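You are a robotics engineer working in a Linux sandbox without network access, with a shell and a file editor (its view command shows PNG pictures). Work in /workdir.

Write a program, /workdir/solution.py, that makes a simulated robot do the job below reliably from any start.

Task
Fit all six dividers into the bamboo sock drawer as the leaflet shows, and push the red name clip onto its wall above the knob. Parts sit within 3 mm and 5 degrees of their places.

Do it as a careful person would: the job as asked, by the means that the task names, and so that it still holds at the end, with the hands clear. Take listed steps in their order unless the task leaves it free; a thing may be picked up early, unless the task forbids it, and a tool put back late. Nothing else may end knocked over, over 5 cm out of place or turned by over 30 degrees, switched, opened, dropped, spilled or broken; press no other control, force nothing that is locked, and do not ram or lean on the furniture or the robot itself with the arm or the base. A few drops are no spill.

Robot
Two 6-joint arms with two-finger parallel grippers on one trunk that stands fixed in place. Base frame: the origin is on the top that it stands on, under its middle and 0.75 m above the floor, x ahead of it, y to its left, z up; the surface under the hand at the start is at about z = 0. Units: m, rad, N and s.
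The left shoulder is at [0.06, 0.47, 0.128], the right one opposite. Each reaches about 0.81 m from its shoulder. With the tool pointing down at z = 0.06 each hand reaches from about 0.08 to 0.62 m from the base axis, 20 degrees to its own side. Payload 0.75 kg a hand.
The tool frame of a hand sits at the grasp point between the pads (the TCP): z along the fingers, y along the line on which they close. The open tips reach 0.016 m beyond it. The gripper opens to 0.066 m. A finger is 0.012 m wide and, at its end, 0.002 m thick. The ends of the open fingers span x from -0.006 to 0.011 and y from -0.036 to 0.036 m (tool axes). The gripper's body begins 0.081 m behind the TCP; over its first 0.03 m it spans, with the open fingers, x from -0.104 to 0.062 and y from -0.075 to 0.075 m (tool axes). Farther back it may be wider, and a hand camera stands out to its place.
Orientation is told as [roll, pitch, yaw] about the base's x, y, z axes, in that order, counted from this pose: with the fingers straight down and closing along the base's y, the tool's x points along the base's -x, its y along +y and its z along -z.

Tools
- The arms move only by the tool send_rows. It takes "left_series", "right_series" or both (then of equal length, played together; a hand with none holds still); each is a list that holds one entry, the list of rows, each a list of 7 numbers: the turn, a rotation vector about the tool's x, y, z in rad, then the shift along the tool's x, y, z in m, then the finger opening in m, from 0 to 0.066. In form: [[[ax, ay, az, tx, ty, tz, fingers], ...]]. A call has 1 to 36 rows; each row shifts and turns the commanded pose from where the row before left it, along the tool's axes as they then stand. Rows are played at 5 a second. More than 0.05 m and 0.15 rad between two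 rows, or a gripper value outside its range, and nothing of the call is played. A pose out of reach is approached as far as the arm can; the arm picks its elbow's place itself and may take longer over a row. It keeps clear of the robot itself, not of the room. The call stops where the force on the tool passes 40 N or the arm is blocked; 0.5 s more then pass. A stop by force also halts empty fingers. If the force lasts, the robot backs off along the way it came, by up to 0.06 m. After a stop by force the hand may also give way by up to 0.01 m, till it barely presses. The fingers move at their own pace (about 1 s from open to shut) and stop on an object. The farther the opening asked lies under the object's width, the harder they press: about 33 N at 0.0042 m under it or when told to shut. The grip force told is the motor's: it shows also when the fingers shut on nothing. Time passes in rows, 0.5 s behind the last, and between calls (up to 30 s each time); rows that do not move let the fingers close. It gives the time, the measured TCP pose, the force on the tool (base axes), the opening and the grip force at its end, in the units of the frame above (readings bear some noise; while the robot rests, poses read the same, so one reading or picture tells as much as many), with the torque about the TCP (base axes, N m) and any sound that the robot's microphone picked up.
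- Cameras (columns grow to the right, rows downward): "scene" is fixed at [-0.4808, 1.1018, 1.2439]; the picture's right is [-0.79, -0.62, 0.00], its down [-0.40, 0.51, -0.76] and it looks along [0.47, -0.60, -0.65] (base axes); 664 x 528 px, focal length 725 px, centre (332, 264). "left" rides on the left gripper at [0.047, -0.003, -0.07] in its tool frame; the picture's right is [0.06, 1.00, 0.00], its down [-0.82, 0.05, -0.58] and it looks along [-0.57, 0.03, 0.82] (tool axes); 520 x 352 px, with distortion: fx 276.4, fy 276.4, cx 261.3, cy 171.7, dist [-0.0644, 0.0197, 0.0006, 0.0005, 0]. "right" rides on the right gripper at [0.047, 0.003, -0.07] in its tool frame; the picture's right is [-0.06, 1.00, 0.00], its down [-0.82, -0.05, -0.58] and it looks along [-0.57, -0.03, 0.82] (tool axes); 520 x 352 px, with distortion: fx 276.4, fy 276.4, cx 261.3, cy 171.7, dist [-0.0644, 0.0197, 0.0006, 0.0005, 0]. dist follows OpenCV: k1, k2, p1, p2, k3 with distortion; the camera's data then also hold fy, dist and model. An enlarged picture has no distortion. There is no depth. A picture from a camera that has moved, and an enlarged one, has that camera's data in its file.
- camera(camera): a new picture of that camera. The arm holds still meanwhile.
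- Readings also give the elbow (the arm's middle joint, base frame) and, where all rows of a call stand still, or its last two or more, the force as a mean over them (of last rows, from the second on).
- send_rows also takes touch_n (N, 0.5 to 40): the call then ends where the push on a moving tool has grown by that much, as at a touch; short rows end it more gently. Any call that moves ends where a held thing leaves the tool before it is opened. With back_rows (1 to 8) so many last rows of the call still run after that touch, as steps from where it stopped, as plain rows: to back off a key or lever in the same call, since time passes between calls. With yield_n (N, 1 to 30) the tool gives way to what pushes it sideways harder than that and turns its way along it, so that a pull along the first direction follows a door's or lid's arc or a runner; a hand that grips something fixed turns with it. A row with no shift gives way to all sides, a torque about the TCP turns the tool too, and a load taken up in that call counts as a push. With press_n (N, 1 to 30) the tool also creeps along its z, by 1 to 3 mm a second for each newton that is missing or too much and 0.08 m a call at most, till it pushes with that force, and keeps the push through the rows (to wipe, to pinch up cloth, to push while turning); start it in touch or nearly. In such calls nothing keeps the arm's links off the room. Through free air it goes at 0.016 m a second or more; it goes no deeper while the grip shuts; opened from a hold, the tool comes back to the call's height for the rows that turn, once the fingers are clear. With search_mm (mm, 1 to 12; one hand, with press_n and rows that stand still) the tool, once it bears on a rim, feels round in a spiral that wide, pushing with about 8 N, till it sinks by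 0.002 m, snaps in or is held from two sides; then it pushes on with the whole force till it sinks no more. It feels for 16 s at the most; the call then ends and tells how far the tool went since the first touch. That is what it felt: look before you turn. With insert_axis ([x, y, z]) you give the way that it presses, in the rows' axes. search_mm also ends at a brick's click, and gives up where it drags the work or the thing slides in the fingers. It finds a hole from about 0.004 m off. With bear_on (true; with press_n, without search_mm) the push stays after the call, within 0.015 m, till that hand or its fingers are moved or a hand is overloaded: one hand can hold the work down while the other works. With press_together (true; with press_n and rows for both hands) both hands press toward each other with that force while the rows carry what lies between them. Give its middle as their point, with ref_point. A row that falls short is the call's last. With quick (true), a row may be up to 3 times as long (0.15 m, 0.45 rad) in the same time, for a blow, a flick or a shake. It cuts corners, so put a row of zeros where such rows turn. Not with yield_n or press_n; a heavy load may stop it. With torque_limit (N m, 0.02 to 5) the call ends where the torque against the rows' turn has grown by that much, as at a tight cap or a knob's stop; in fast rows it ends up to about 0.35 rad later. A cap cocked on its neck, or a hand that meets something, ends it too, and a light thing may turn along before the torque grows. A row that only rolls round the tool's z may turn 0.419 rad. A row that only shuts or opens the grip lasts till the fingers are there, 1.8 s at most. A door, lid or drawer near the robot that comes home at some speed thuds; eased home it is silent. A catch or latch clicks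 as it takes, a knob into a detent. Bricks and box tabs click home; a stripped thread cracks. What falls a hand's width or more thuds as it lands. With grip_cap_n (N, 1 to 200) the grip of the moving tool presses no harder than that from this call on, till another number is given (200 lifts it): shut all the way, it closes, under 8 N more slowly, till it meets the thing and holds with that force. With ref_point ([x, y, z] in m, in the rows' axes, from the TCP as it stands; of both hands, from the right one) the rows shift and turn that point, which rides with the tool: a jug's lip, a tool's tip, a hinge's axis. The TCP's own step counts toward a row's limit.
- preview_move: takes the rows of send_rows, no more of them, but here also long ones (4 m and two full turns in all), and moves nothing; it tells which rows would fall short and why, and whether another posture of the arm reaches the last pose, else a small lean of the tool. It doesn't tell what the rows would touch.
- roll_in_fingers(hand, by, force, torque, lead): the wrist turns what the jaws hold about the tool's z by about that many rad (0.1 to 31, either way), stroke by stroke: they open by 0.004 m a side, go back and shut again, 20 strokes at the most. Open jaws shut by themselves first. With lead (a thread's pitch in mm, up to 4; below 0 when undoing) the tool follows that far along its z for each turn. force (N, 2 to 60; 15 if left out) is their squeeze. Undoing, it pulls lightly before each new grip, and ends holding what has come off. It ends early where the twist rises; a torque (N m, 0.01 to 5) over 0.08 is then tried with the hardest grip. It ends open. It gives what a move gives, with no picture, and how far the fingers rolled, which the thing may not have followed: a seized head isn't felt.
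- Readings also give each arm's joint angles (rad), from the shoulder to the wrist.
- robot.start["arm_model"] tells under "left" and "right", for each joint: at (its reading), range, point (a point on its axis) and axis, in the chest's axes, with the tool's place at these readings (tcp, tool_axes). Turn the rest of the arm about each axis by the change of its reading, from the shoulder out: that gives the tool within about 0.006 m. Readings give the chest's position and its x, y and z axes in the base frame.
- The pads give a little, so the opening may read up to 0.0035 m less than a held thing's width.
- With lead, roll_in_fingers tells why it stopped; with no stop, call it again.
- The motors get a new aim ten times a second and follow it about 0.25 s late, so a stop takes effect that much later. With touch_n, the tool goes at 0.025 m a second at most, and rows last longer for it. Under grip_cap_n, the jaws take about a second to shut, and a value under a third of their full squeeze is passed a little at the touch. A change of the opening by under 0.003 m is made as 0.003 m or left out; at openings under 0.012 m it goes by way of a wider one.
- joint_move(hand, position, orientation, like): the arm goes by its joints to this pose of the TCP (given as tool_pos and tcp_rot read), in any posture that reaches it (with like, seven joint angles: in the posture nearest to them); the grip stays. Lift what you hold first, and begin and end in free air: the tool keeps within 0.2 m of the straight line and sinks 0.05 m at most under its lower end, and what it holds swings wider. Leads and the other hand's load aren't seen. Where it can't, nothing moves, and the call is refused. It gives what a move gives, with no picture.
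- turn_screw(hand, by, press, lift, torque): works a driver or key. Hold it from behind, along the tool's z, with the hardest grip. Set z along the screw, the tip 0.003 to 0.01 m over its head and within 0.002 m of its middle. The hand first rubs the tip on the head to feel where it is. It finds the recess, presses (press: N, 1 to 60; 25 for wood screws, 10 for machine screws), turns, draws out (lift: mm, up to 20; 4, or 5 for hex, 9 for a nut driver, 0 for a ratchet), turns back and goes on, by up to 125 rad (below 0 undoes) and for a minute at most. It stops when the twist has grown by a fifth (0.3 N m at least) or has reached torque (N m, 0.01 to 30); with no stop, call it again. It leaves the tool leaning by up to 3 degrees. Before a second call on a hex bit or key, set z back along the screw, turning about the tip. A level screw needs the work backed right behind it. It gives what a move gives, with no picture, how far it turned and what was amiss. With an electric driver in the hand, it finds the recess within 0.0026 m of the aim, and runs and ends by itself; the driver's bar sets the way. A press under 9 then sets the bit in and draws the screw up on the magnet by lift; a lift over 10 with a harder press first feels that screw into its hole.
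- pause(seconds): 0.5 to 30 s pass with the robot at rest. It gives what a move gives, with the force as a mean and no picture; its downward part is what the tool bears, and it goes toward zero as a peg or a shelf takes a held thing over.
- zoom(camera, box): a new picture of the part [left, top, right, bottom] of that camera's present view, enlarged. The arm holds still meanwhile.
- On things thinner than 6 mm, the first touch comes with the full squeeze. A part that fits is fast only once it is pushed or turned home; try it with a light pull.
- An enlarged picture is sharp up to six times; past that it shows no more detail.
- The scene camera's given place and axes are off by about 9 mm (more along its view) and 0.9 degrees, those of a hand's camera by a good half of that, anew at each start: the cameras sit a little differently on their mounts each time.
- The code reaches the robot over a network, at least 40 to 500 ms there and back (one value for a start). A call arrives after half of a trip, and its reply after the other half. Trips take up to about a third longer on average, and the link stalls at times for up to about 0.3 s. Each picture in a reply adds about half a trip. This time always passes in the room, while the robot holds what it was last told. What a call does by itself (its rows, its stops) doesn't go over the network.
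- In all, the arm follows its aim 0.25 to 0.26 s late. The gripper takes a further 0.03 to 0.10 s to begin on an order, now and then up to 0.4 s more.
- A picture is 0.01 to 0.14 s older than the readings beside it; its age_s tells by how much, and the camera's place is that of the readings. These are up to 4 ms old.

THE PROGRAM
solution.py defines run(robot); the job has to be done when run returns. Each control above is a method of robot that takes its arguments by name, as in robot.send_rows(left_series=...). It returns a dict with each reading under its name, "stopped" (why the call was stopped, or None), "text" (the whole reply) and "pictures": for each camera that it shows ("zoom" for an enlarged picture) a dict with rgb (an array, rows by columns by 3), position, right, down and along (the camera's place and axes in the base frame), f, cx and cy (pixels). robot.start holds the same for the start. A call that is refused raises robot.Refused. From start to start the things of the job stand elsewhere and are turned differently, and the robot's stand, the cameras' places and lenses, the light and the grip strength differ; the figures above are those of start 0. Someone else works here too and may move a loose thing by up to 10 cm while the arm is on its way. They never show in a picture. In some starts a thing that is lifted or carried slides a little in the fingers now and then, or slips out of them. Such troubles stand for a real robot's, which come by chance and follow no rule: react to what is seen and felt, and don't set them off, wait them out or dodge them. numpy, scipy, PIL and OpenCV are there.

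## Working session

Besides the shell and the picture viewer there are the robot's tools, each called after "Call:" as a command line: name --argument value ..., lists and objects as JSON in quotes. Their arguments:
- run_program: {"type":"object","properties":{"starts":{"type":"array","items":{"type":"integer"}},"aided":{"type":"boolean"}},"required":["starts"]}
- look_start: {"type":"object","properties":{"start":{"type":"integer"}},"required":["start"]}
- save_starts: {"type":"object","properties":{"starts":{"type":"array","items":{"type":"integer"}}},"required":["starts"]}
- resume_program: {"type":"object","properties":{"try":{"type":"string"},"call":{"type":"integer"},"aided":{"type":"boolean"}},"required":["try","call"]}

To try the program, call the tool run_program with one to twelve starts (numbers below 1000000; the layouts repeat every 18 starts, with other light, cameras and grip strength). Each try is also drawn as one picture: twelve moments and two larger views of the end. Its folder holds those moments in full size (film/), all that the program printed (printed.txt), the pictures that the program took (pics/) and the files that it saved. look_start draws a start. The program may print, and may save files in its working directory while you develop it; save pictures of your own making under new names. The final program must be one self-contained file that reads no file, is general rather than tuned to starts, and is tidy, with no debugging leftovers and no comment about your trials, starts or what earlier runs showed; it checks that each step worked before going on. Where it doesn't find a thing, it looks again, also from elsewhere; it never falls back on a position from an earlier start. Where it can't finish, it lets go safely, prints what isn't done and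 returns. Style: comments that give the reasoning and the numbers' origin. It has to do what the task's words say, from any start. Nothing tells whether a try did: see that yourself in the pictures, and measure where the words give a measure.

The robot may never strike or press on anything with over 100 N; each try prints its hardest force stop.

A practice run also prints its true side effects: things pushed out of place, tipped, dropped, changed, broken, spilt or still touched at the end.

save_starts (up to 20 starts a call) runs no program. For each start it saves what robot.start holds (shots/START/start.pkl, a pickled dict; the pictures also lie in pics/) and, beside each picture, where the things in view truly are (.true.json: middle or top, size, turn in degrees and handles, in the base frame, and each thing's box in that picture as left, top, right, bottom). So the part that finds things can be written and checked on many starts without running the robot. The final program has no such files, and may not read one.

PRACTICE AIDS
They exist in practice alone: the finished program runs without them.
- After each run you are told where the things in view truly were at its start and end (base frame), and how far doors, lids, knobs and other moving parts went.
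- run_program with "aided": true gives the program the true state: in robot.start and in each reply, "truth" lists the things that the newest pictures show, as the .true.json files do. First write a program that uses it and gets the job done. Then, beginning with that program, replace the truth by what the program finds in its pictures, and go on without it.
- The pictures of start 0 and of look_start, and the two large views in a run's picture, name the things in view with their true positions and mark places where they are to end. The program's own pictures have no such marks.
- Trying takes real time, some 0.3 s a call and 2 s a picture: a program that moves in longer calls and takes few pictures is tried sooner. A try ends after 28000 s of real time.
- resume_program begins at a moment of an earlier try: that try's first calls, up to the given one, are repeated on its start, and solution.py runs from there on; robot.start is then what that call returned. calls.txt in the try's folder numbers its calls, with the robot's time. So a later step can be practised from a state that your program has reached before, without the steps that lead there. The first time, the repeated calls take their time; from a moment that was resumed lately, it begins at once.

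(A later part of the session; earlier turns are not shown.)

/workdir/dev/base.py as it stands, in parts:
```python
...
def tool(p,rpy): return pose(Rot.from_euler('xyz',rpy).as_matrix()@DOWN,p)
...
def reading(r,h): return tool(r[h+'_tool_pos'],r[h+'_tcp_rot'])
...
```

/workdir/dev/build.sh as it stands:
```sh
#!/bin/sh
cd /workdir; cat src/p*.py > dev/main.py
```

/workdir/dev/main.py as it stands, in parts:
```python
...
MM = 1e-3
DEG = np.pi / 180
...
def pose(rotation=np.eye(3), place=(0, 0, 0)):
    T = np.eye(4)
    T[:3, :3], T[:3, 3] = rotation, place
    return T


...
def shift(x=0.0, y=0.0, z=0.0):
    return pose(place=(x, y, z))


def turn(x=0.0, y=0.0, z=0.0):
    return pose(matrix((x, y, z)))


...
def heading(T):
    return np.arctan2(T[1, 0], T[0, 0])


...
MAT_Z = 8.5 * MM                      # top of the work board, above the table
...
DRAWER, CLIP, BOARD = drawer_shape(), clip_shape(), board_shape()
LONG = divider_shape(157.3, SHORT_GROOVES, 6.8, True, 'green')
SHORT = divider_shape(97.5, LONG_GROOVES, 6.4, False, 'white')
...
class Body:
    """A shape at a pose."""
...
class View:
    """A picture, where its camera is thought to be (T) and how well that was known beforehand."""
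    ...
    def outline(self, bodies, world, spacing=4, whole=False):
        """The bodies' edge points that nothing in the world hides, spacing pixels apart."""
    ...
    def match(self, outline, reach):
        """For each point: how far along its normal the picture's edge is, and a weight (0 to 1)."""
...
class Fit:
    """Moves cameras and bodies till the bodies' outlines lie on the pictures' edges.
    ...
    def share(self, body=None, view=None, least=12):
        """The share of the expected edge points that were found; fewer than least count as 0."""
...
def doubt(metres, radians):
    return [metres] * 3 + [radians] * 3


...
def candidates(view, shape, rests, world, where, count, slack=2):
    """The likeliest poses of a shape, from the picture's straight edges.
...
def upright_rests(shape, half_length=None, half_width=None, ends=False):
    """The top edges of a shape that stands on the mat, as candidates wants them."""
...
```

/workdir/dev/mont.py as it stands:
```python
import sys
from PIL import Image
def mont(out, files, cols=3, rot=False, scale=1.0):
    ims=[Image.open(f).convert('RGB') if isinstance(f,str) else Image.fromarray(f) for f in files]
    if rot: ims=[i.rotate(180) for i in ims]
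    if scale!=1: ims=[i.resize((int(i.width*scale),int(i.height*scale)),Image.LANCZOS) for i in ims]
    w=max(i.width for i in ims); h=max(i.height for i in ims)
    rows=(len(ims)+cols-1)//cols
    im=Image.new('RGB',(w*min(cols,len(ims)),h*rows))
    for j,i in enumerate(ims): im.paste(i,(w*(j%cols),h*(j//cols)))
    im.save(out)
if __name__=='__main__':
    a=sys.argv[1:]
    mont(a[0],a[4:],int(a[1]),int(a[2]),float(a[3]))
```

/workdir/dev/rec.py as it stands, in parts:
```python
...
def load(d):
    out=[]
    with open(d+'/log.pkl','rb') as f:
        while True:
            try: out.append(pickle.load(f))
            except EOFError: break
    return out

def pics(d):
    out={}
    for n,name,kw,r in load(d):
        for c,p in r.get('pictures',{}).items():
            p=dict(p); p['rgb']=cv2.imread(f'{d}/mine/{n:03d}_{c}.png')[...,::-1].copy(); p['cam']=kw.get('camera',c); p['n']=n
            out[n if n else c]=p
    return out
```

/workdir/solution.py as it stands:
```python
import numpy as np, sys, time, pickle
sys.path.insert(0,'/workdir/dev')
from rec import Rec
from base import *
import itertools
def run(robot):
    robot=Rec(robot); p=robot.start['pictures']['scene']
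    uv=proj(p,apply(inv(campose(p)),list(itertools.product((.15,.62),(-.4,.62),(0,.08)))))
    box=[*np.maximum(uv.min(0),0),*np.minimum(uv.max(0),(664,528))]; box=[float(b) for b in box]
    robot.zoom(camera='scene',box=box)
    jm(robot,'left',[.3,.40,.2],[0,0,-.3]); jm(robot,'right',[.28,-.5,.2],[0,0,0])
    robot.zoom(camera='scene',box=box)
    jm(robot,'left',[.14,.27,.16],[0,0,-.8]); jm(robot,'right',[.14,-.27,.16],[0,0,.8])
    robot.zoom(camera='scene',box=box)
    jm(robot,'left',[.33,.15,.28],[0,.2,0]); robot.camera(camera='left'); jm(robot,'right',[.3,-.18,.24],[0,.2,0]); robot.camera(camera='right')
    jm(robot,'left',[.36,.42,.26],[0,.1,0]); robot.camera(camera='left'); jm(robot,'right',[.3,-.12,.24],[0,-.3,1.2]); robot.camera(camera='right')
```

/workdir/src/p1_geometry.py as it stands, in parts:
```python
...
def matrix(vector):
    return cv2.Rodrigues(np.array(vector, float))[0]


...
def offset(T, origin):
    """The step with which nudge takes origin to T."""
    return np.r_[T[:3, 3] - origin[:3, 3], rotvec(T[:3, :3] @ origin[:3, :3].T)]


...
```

View /workdir/pics/m.png

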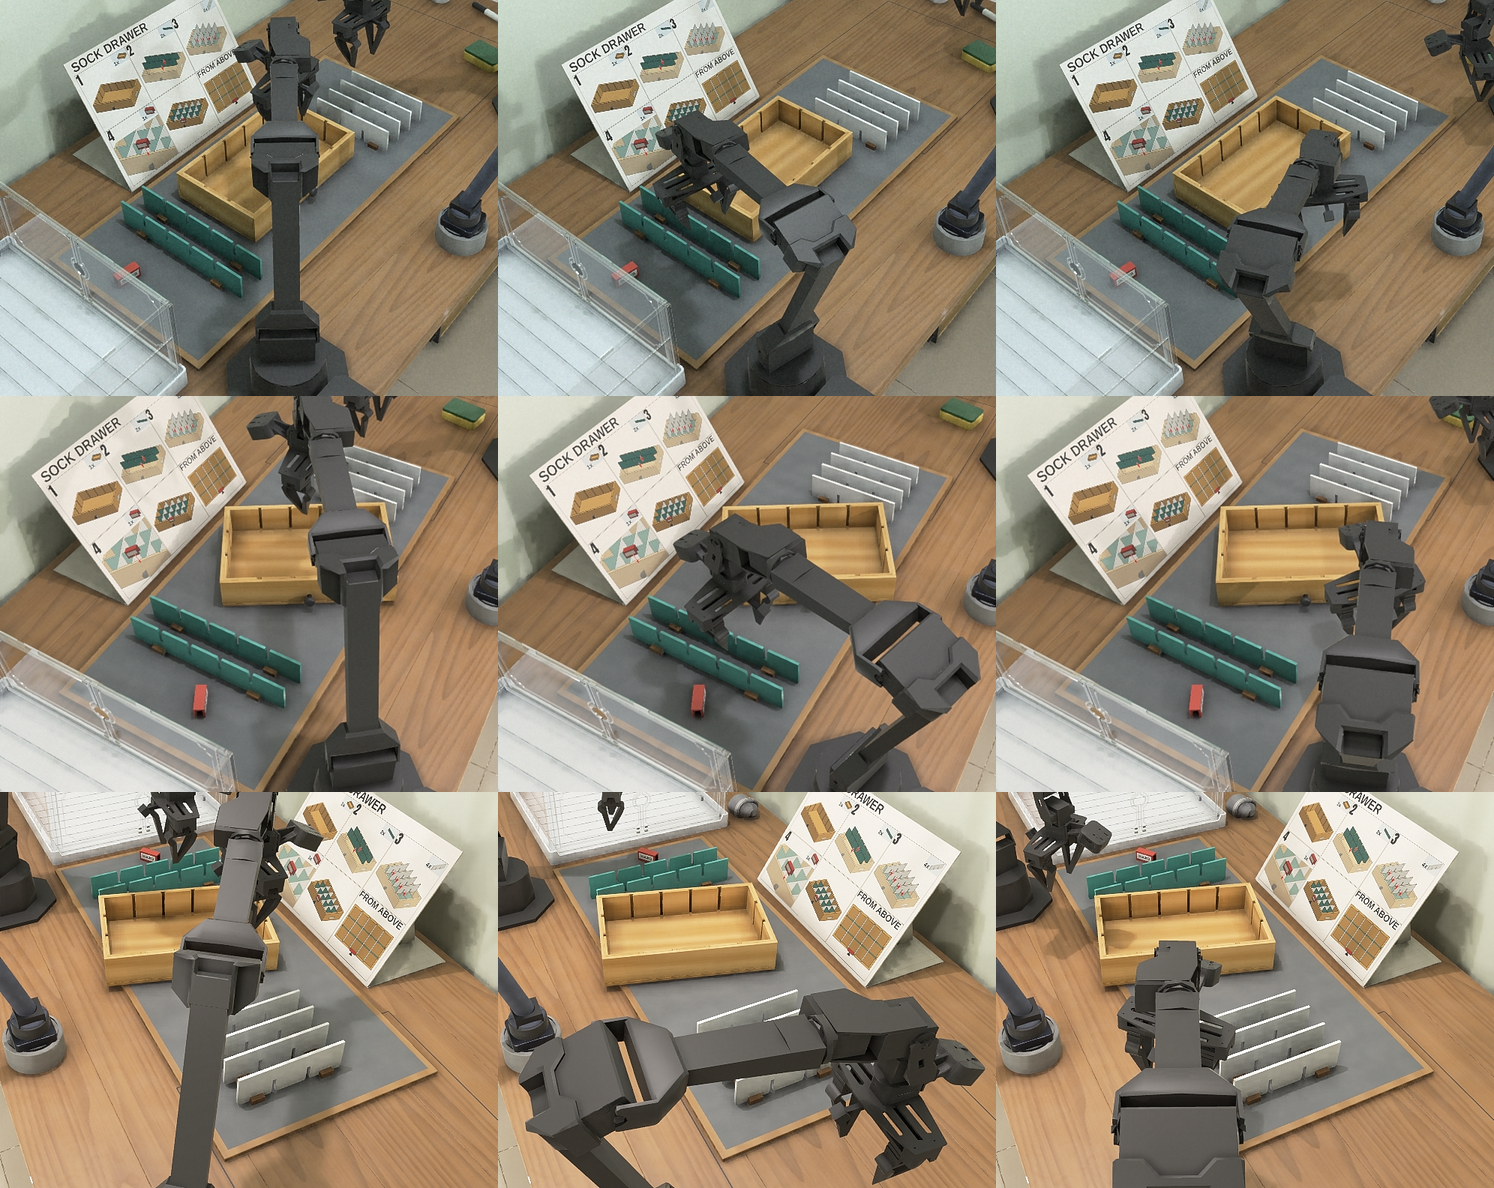

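```bash
cd /workdir; sh dev/build.sh; cat > dev/util.py <<'E'
import sys,time,pickle; sys.path.insert(0,'/workdir/dev')
from main import *
import main, rec
from mont import mont
np.set_printoptions(precision=2,suppress=True,linewidth=200)
def campose(p):
    u,_,vt=np.linalg.svd(np.array([p['right'],p['down'],p['along']]).T); return pose(u@vt,p['position'])
def draw(view,bodies,world,k=1):
    im=cv2.resize(view.rgb,None,fx=k,fy=k,interpolation=cv2.INTER_CUBIC) if k!=1 else view.rgb.copy()
    if not bodies: return im
    o=view.outline(bodies,world)
    if len(o.points):
        gap,w=view.match(o,2)
        for p,g,a in zip(o.pixels,gap,w): cv2.circle(im,tuple(np.round((p+.5)*k-.5).astype(int)),1 if k>1 else 0,(0,0,255) if a>0 and abs(g)<1 else (255,0,255),-1)
    return im
NAMES={'bamboo sock drawer':DRAWER,'long divider':LONG,'short divider':SHORT,'red name clip':CLIP,'grey work board':BOARD}
def truth(things):
    W=[]
    for t in things:
        s=NAMES.get(t['name'])
        if s and 'yaw' in t:
            z=MAT_Z if s in(BOARD,DRAWER) or t['foot_top_z'][0]<.0101 else t['foot_top_z'][0]-.0003
            T=shift(*t['centre'][:2],z)@turn(z=t['yaw']*DEG)
            W.append(Body(s,T@shift(y=.01) if s is DRAWER else T))
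    return W
def err(b,W):
    c=min((w for w in W if w.shape is b.shape),key=lambda w:np.linalg.norm(w.T[:3,3]-b.T[:3,3]),default=None)
    if c is None: return None
    d=(heading(b.T)-heading(c.T)+np.pi/2)%np.pi-np.pi/2
    return np.r_[(b.T[:3,3]-c.T[:3,3])/MM,d/DEG].round(1)
E
cat > dev/t4.py <<'E'
from util import *
ims=[]
for s in map(int,sys.argv[1:]):
    d=f'runs/007_start{s}'; P=rec.pics(d); L=rec.load(d); W=truth(L[0][3]['truth']+L[4][3]['truth']+L[7][3]['truth'])
    st=np.array([P[n]['rgb'] for n in (1,4,7)]); b=np.array([cv2.GaussianBlur(x.astype(np.float32).max(2),(0,0),1.5) for x in st])
    pic=dict(P[1],rgb=np.take_along_axis(st,b.argmax(0)[None,...,None],0)[0])
    v=View(pic,campose(pic),doubt(.012,.016))
    where=lambda p:(abs(p[:,0]-.39)<.3)&(abs(p[:,1]-.1)<.65)
    world=[]; print('start',s)
    for shape,rests,n in ((BOARD,[(shift(y=.188),MAT_Z,.428),(shift(y=.428)@turn(z=np.pi/2),MAT_Z,.188)],1),(DRAWER,upright_rests(DRAWER,ends=True),1),(LONG,upright_rests(LONG),2),(SHORT,upright_rests(SHORT),4)):
        t=time.time(); C=candidates(v,shape,rests,world,where,n+4); t1=time.time()-t; R=[]
        for T in C:
            b=Body(shape,T); f=Fit([v],[b],world+[b],[(b,None,T,doubt(.02,.03))],cameras=False); R.append((f.share(),b))
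        R.sort(key=lambda r:-r[0]); print(f'{t1:.1f} {time.time()-t:.1f}',[(round(float(a),2),err(b,W)) for a,b in R[:n+1]])
        world+=[b for a,b in R[:n]]
    ims.append(draw(v,world,world))
mont('pics/m.png',ims,2)
E
python dev/t4.py 0 1 4 7
```

```text
start 0
1.8 1.9 [(0.86, array([-16.2,  21.6, -21.7,   0.1])), (0.86, array([-16.2,  21.6, -21.7,   0.1]))]
3.0 3.3 [(0.88, array([-16. ,  21. , -22.6,   0. ])), (0.88, array([-16. ,  21.1, -22.5,   0. ]))]
0.7 0.8 [(0.35, array([ 102.3, -264.6,    0.4,   88.6])), (0.34, array([ 110. , -220.2,   -5.6,   89.7])), (0.33, array([ 111.8, -115. ,   -6. ,   89.6]))]
0.6 0.7 [(0.92, array([-27.4,  37.5,  -7.7,  -0.5])), (0.73, array([-28.1,  -5.7,  -8.4,  -0.6])), (0.67, array([-29.4,  -1.7,  -5.4,  -0.5])), (0.65, array([-28.2,  -5.8,  -7.5,  -0.4])), (0.55, array([147.3, 732.7,  -2.8,  -0.3]))]
start 1
1.8 1.9 [(0.75, array([ -3.1, -12. ,  17.1,  -0.5])), (0.75, array([ -3.1, -12. ,  17.2,  -0.5]))]
2.9 3.2 [(0.71, array([ -3.9, -10.1,  17.9,  -0.6])), (0.38, array([30.6, 54.9, -1.8, 89.3]))]
0.6 0.7 [(0.42, array([-211.2,   -0.6,    0.7,   89.5])), (0.35, array([ 160.7, -119.7,   -0.1,   89.7])), (0.27, array([ 155.3, -463.3,   -2.1,   89.6]))]
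0.6 0.7 [(0.92, array([ -4. , -14.8,  14.8,   0.1])), (0.92, array([ -5.5, -11.5,  17.7,  -0.2])), (0.8, array([ -4.1, -16.3,  14. ,   0.1])), (0.79, array([ -3.5, -17.8,  12.7,   0. ])), (0.78, array([ -4.4, -14.8,  14.9,   0. ]))]
start 4
1.8 1.9 [(0.89, array([ 16. , -12.1,  -9.3,  -1.4])), (0.89, array([ 16. , -12.1,  -9.3,  -1.4]))]
3.1 3.5 [(0.77, array([ 15.8, -12.7,  -7.8,  -1.3])), (0.41, array([-55.1, -38.3, -13. ,  88.7]))]
0.7 0.8 [(0.39, array([-169.4, -114.4,    0.9,   72.6])), (0.11, array([-94.3, -56. ,  -1.4, -18.3]))]
0.5 0.6 [(1.0, array([-14.9, 381.2,  -1.5, -18.3])), (0.95, array([172.7, 202.1,  -1.7,  72.6])), (0.89, array([  7.4, -10.6,  -8.6,  -1.5])), (0.87, array([  3.1, -20.1,   0.2,  -1.4])), (0.82, array([ 12.7,  -6. , -10.7,  -2. ]))]
start 7
1.9 2.0 [(0.7, array([  0.7, -18.1,  -9.3,   0.3])), (0.7, array([  0.7, -18.1,  -9.3,   0.3]))]
3.0 3.3 [(0.76, array([  0.6, -17.7,  -8.5,   0.5])), (0.76, array([  0.6, -17.6,  -8.5,   0.5]))]
0.7 0.8 [(1.0, array([   3.9, -395.3,   -0. ,   -4.8])), (0.42, array([-201. ,  -20. ,   -9.4,  -89.8])), (0.35, array([-200.2,  -94.4,  -11.3,  -89.7]))]
0.5 0.6 [(1.0, array([  0.1, -13.2,  -3.6,   0.2])), (0.61, array([  0.5, -13. ,  -3.2,   0.1])), (0.58, array([  0.9, -14.5,  -3.2,   0.3])), (0.53, array([  2.2, -21. ,  18.2,   0.8])), (0.53, array([  1.1, -14.2,  21.6,   0.2]))]
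```

View /workdir/pics/m.png

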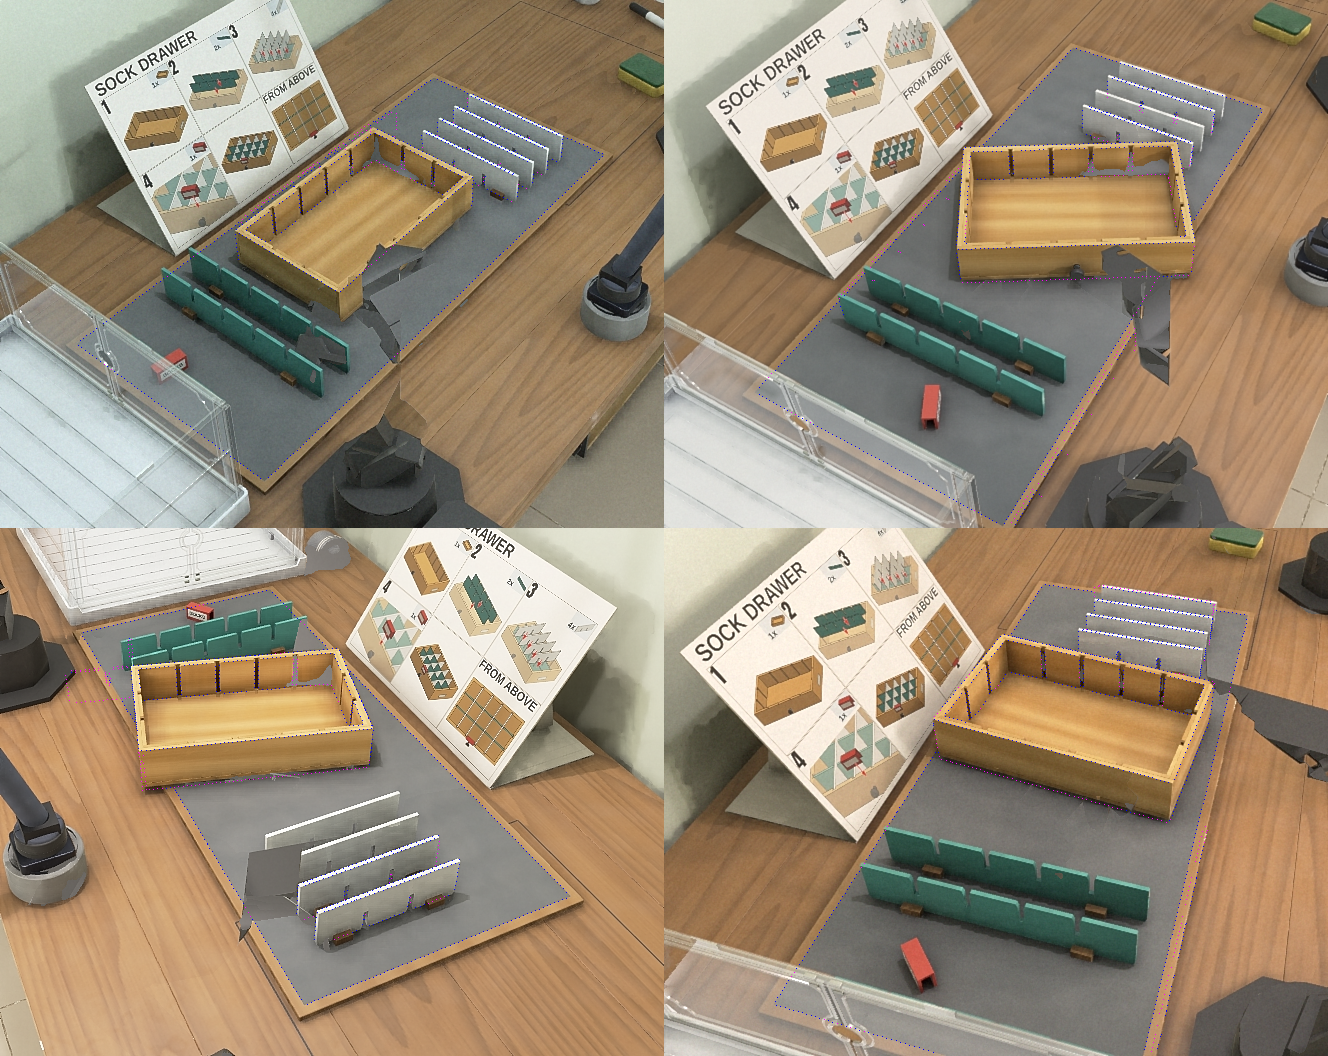

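```bash
cd /workdir; head -c 3500 runs/006_start2/printed.txt; tail -2 runs/006_start2/printed.txt; cat > dev/t5.py <<'E'
from util import *
import base, importlib.util
sp=importlib.util.spec_from_file_location('s6','/workdir/runs/006_start2/solution.py'); s6=importlib.util.module_from_spec(sp); sp.loader.exec_module(s6)
np.set_printoptions(precision=2,suppress=True,linewidth=200)
S=np.array([.06,.47,.1279])
for d in ('004_start2','005_start2','006_start2','006_start3'):
    X=[];Y=[];RR=[]
    for n,name,kw,r in rec.load('runs/'+d):
        if 'refused' in r: continue
        if name=='start': C=base.reading(r,'left'); continue
        if name=='joint_move' and kw['hand']=='left': C=base.tool(kw['position'],kw['orientation'])
        elif name=='send_rows' and 'left_series' in kw:
            for row in kw['left_series'][0]: C=C@pose(matrix(row[:3]),row[3:6])
        else: continue
        q=s6.ik(S,base.reading(r,'left')); c=s6.ik(S,C); T=s6.links(S,q)[2]
        J=np.array([offset(s6.links(S,q+1e-6*e)[2],T)/1e-6 for e in np.eye(6)])
        if np.isfinite(c).all() and abs(q-c).max()<.1: X.append(q-c);Y.append(J@np.r_[r['left_contact_force'],r['left_wrist_torque']]); RR.append(np.linalg.norm((s6.links(S,q)[1]-S)[:2]))
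    X=np.array(X);Y=np.array(Y);RR=np.array(RR); print(d,len(X))
    for j in range(6):
        A=np.c_[X[:,j],np.ones(len(X)),RR-.45]; k=np.linalg.lstsq(A,Y[:,j],rcond=None)[0]; print(j,k,'res %.3f of %.3f'%((A@k-Y[:,j]).std(),Y[:,j].std()),'x std %.1f'%(X[:,j].std()*1000))
E
python dev/t5.py
```

```text
[-821.4  275.6 1362.9   -1.5 1504.5 -819.3] [0.822, 0.276, 0.0, 1.363, 0.002, 1.504, 0.819]
far   dq [ -40.8   85.   -92.9    1.5    6.6 -542.9] err [ 0.4  1.3 -5.1  0.   3.7  1.4] task [ 0.4 -0.2  0.9  0.   0.  -1. ] None
down  dq [ -0.4  10.3  87.7   0.  -98.   -1.4] err [ 0.3  5.8 -2.2  0.5  3.5 -2.8] task [ 0.1  0.2 -2.   5.7  4.2  3. ] None
fix   dq [-0.3 -5.8  2.2 -0.5 -3.5  2.8] err [ 1.1  4.8 -3.4 -1.6  1.   3.3] task [ 0.6 -0.4 -1.2  0.8  2.7 -2. ] None
fix   dq [-1.1 -4.8  3.4  1.6 -1.  -3.3] err [ 0.4  2.8 -2.1  0.  -0.8  2.4] task [ 0.6 -0.4 -0.7  0.   0.  -2. ] None
small dq [-0.4 -1.5  0.1  0.   1.5 -8.8] err [ 0.4  1.1 -1.3  0.4  2.2 -1.2] task [ 0.1  0.3 -0.1  1.7  1.   1.6] None
in    dq [ -0.4   4.9  25.8  -0.4 -32.7   1.2] err [ 0.7  6.  -1.2 -1.2 -0.4  4.4] task [ 0.3 -0.2 -2.4  2.5  3.7 -3.4] None
up    dq [ -0.7 -20.8 -76.8   1.2  93.2  -4.4] err [-0.1  0.3 -6.5  1.2  1.9 -3.8] task [ 0.8 -0.7  1.8 -2.5 -3.7  3.6] None
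far   dq [ 120.3 -455.6  580.2   -1.2 -120.3 -569.6] err [  0.  -12.   -0.6  -2.2  -1.1  -3.6] task [ -0.4  -0.2   4.1 -10.9  -8.7   4. ] None
down  dq [ -0.   37.5  75.5   2.2 -99.3   3.6] err [-0.5 -2.7  0.9  3.5 -1.3  0.4] task [ 0.3  0.4  0.6  0.4 -4.5 -2. ] None
fix   dq [ 0.5  2.7 -0.9 -3.5  1.3 -0.4] err [-0.4 -1.6 -4.5  1.9  1.4  1.1] task [ 0.9 -0.5  1.8 -1.8 -4.7 -2. ] None
fix   dq [ 0.4  1.6  4.5 -1.9 -1.4 -1.1] err [-0.3 -0.  -1.  -0.4 -3.4 -1.2] task [ 0.6 -0.8  0.3 -3.3 -3.   1. ] None
small dq [-1.7  2.8 -2.1  0.4  3.8 -4.4] err [ 1.1 -1.8 -5.2 -0.   1.7  3.7] task [ 1.1 -0.5  2.1 -3.7 -3.9 -2.6] None
in    dq [ -1.1  12.5  28.2   0.  -35.3  -3.7] err [-0.5 -3.   2.1 -0.4 -3.5  2.3] task [-0.1 -0.2  0.4 -3.3 -3.  -2.6] None
up    dq [  0.5 -25.7 -73.9   0.4 104.   -2.3] err [  0.2 -11.   -8.2   1.5   4.7  -0.5] task [  0.9  -0.3   6.   -8.8 -11.6   0.4] None
far   dq [   12.3   728.  -1071.2    -1.5   357.7   916.7] err [  3.4   7.2 -18.   -1.7  11.9   5.2] task [ 1.6  0.5  1.6 -0.6  1.9 -2. ] None
down  dq [  -3.4  -17.5  136.4    1.7 -119.9   -5.2] err [-0.5  5.6  2.2  0.5 -1.1  1.6] task [-0.2  0.  -3.6  4.9  4.6 -2. ] None
fix   dq [ 0.5 -5.6 -2.2 -0.5  1.1 -1.6] err [  0.1   5.1 -13.6  -0.3   4.    0.1] task [ 1.4 -1.3  1.4 -3.2 -3.1 -0. ] None
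fix   dq [-0.1 -5.1 13.6  0.3 -4.  -0.1] err [ -0.5   6.  -14.2   2.7   8.9   1.6] task [ 1.  -0.5  1.1  2.5 -1.3 -2. ] None
small dq [ 6.5 -2.7  8.4 -2.7 -6.4 11.5] err [ 0.1  0.6 -5.4 -1.6  2.2  2.1] task [ 0.3 -0.6  1.3 -2.9 -0.9 -2. ] None
in    dq [ -0.1  -0.5  38.6   1.6 -35.5  -2.1] err [ 0.   0.1 -3.2  4.5  2.7 -7.1] task [ 0.7  0.6  0.9  3.1 -3.2  7. ] None
up    dq [  -0.     4.9 -105.6   -4.5  101.1    7.1] err [ -0.    8.2 -10.7   1.1   4.2   0. ] task [ 1.1 -0.7 -1.1  1.9  0.6  0. ] None
far   dq [ 431.2 -671.7  960.    -1.1 -290.   724.1] err [-2.2 -5.9 -5.6  0.6 -0.8 -1.3] task [  1.1  -1.    3.7  -3.  -12.   -1. ] None
down  dq [  2.2  30.3  79.9  -0.6 -97.8   1.3] err [-2.3 -2.1  0.5 -0.3  2.6 -2.2] task [-0.9 -0.6  0.6  0.   1.   0. ] None
fix   dq [ 2.3  2.1 -0.5  0.3 -2.6  2.2] err [ 4.3 -2.7  0.8 -2.   1.3  4.9] task [-0.2  1.2  0.7 -2.   0.   0. ] None
fix   dq [-4.3  2.7 -0.8  2.  -1.3 -4.9] err [-1.6 -0.9 -5.2  3.1 -3.5 -2.5] task [  2.1  -0.6   1.8   0.  -10.    0. ] None
small dq [-4.  -5.6 13.  -3.1  2.2 -3.6] err [-2.5 -9.9  1.1 -1.2 -0.9 -1.7] task [-0.6 -1.   3.1 -4.  -9.  -0.4] None
in    dq [  2.5  20.2  21.7   1.2 -32.1   1.7] err [ 0.8 -0.4  1.9  2.  -0.9  0.6] task [-0.2  0.7 -0.4  2.   0.  -0.4] None
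up up    dq [ -1.3 -14.2 -81.6  -8.6  86.4  36.3] err [-3.3 11.3 -8.8 -1.5  3.1 -0.3] task [-0.9 -2.5 -3.4  3.7  3.9 -2. ] None
creep [ 1.8 -2.5  4.3  0.2 -1.6 -0.8]
004_start2 54
0 [27.43 -0.33 18.36] res 0.230 of 0.241 x std 2.5
1 [ -34.51    4.71 -208.22] res 0.566 of 0.637 x std 7.4
2 [155.67  -4.55 179.44] res 0.485 of 1.290 x std 7.8
3 [-9.81 -0.35 18.04] res 0.101 of 0.102 x std 0.6
4 [-106.14    1.1   -50.92] res 0.589 of 0.728 x std 4.0
5 [ 3.63  0.12 -6.44] res 0.020 of 0.023 x std 3.2
005_start2 24
0 [18.29 -0.01 -0.78] res 0.275 of 0.281 x std 3.1
1 [-14.13   0.42   5.93] res 0.585 of 0.706 x std 16.8
2 [97.45 -0.66  8.18] res 0.850 of 1.653 x std 12.7
3 [ 1.7  -0.01 -0.11] res 0.075 of 0.075 x std 2.7
4 [-75.96  -0.05   9.07] res 0.883 of 1.131 x std 6.8
5 [ 1.77  0.   -0.02] res 0.022 of 0.023 x std 5.3
006_start2 36
0 [29.16  0.   -0.03] res 0.240 of 0.244 x std 1.6
1 [14.29 -0.04  0.27] res 0.511 of 0.523 x std 6.9
2 [75.86  0.04  4.42] res 0.860 of 0.940 x std 4.6
3 [10.13 -0.    0.06] res 0.109 of 0.111 x std 2.0
4 [67.16 -0.06  0.44] res 0.516 of 0.572 x std 3.3
5 [0.58 0.   0.06] res 0.027 of 0.027 x std 2.7
006_start3 36
0 [6.07 0.03 0.55] res 0.238 of 0.243 x std 2.2
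1 [31.27 -0.54 -1.35] res 0.498 of 0.528 x std 6.6
2 [55.32 -0.37  0.45] res 0.888 of 0.936 x std 5.4
3 [18.19  0.02  0.51] res 0.112 of 0.122 x std 2.0
4 [-12.49  -0.14   0.16] res 0.514 of 0.515 x std 3.5
5 [ 1.81 -0.01  0.02] res 0.021 of 0.022 x std 2.9
```

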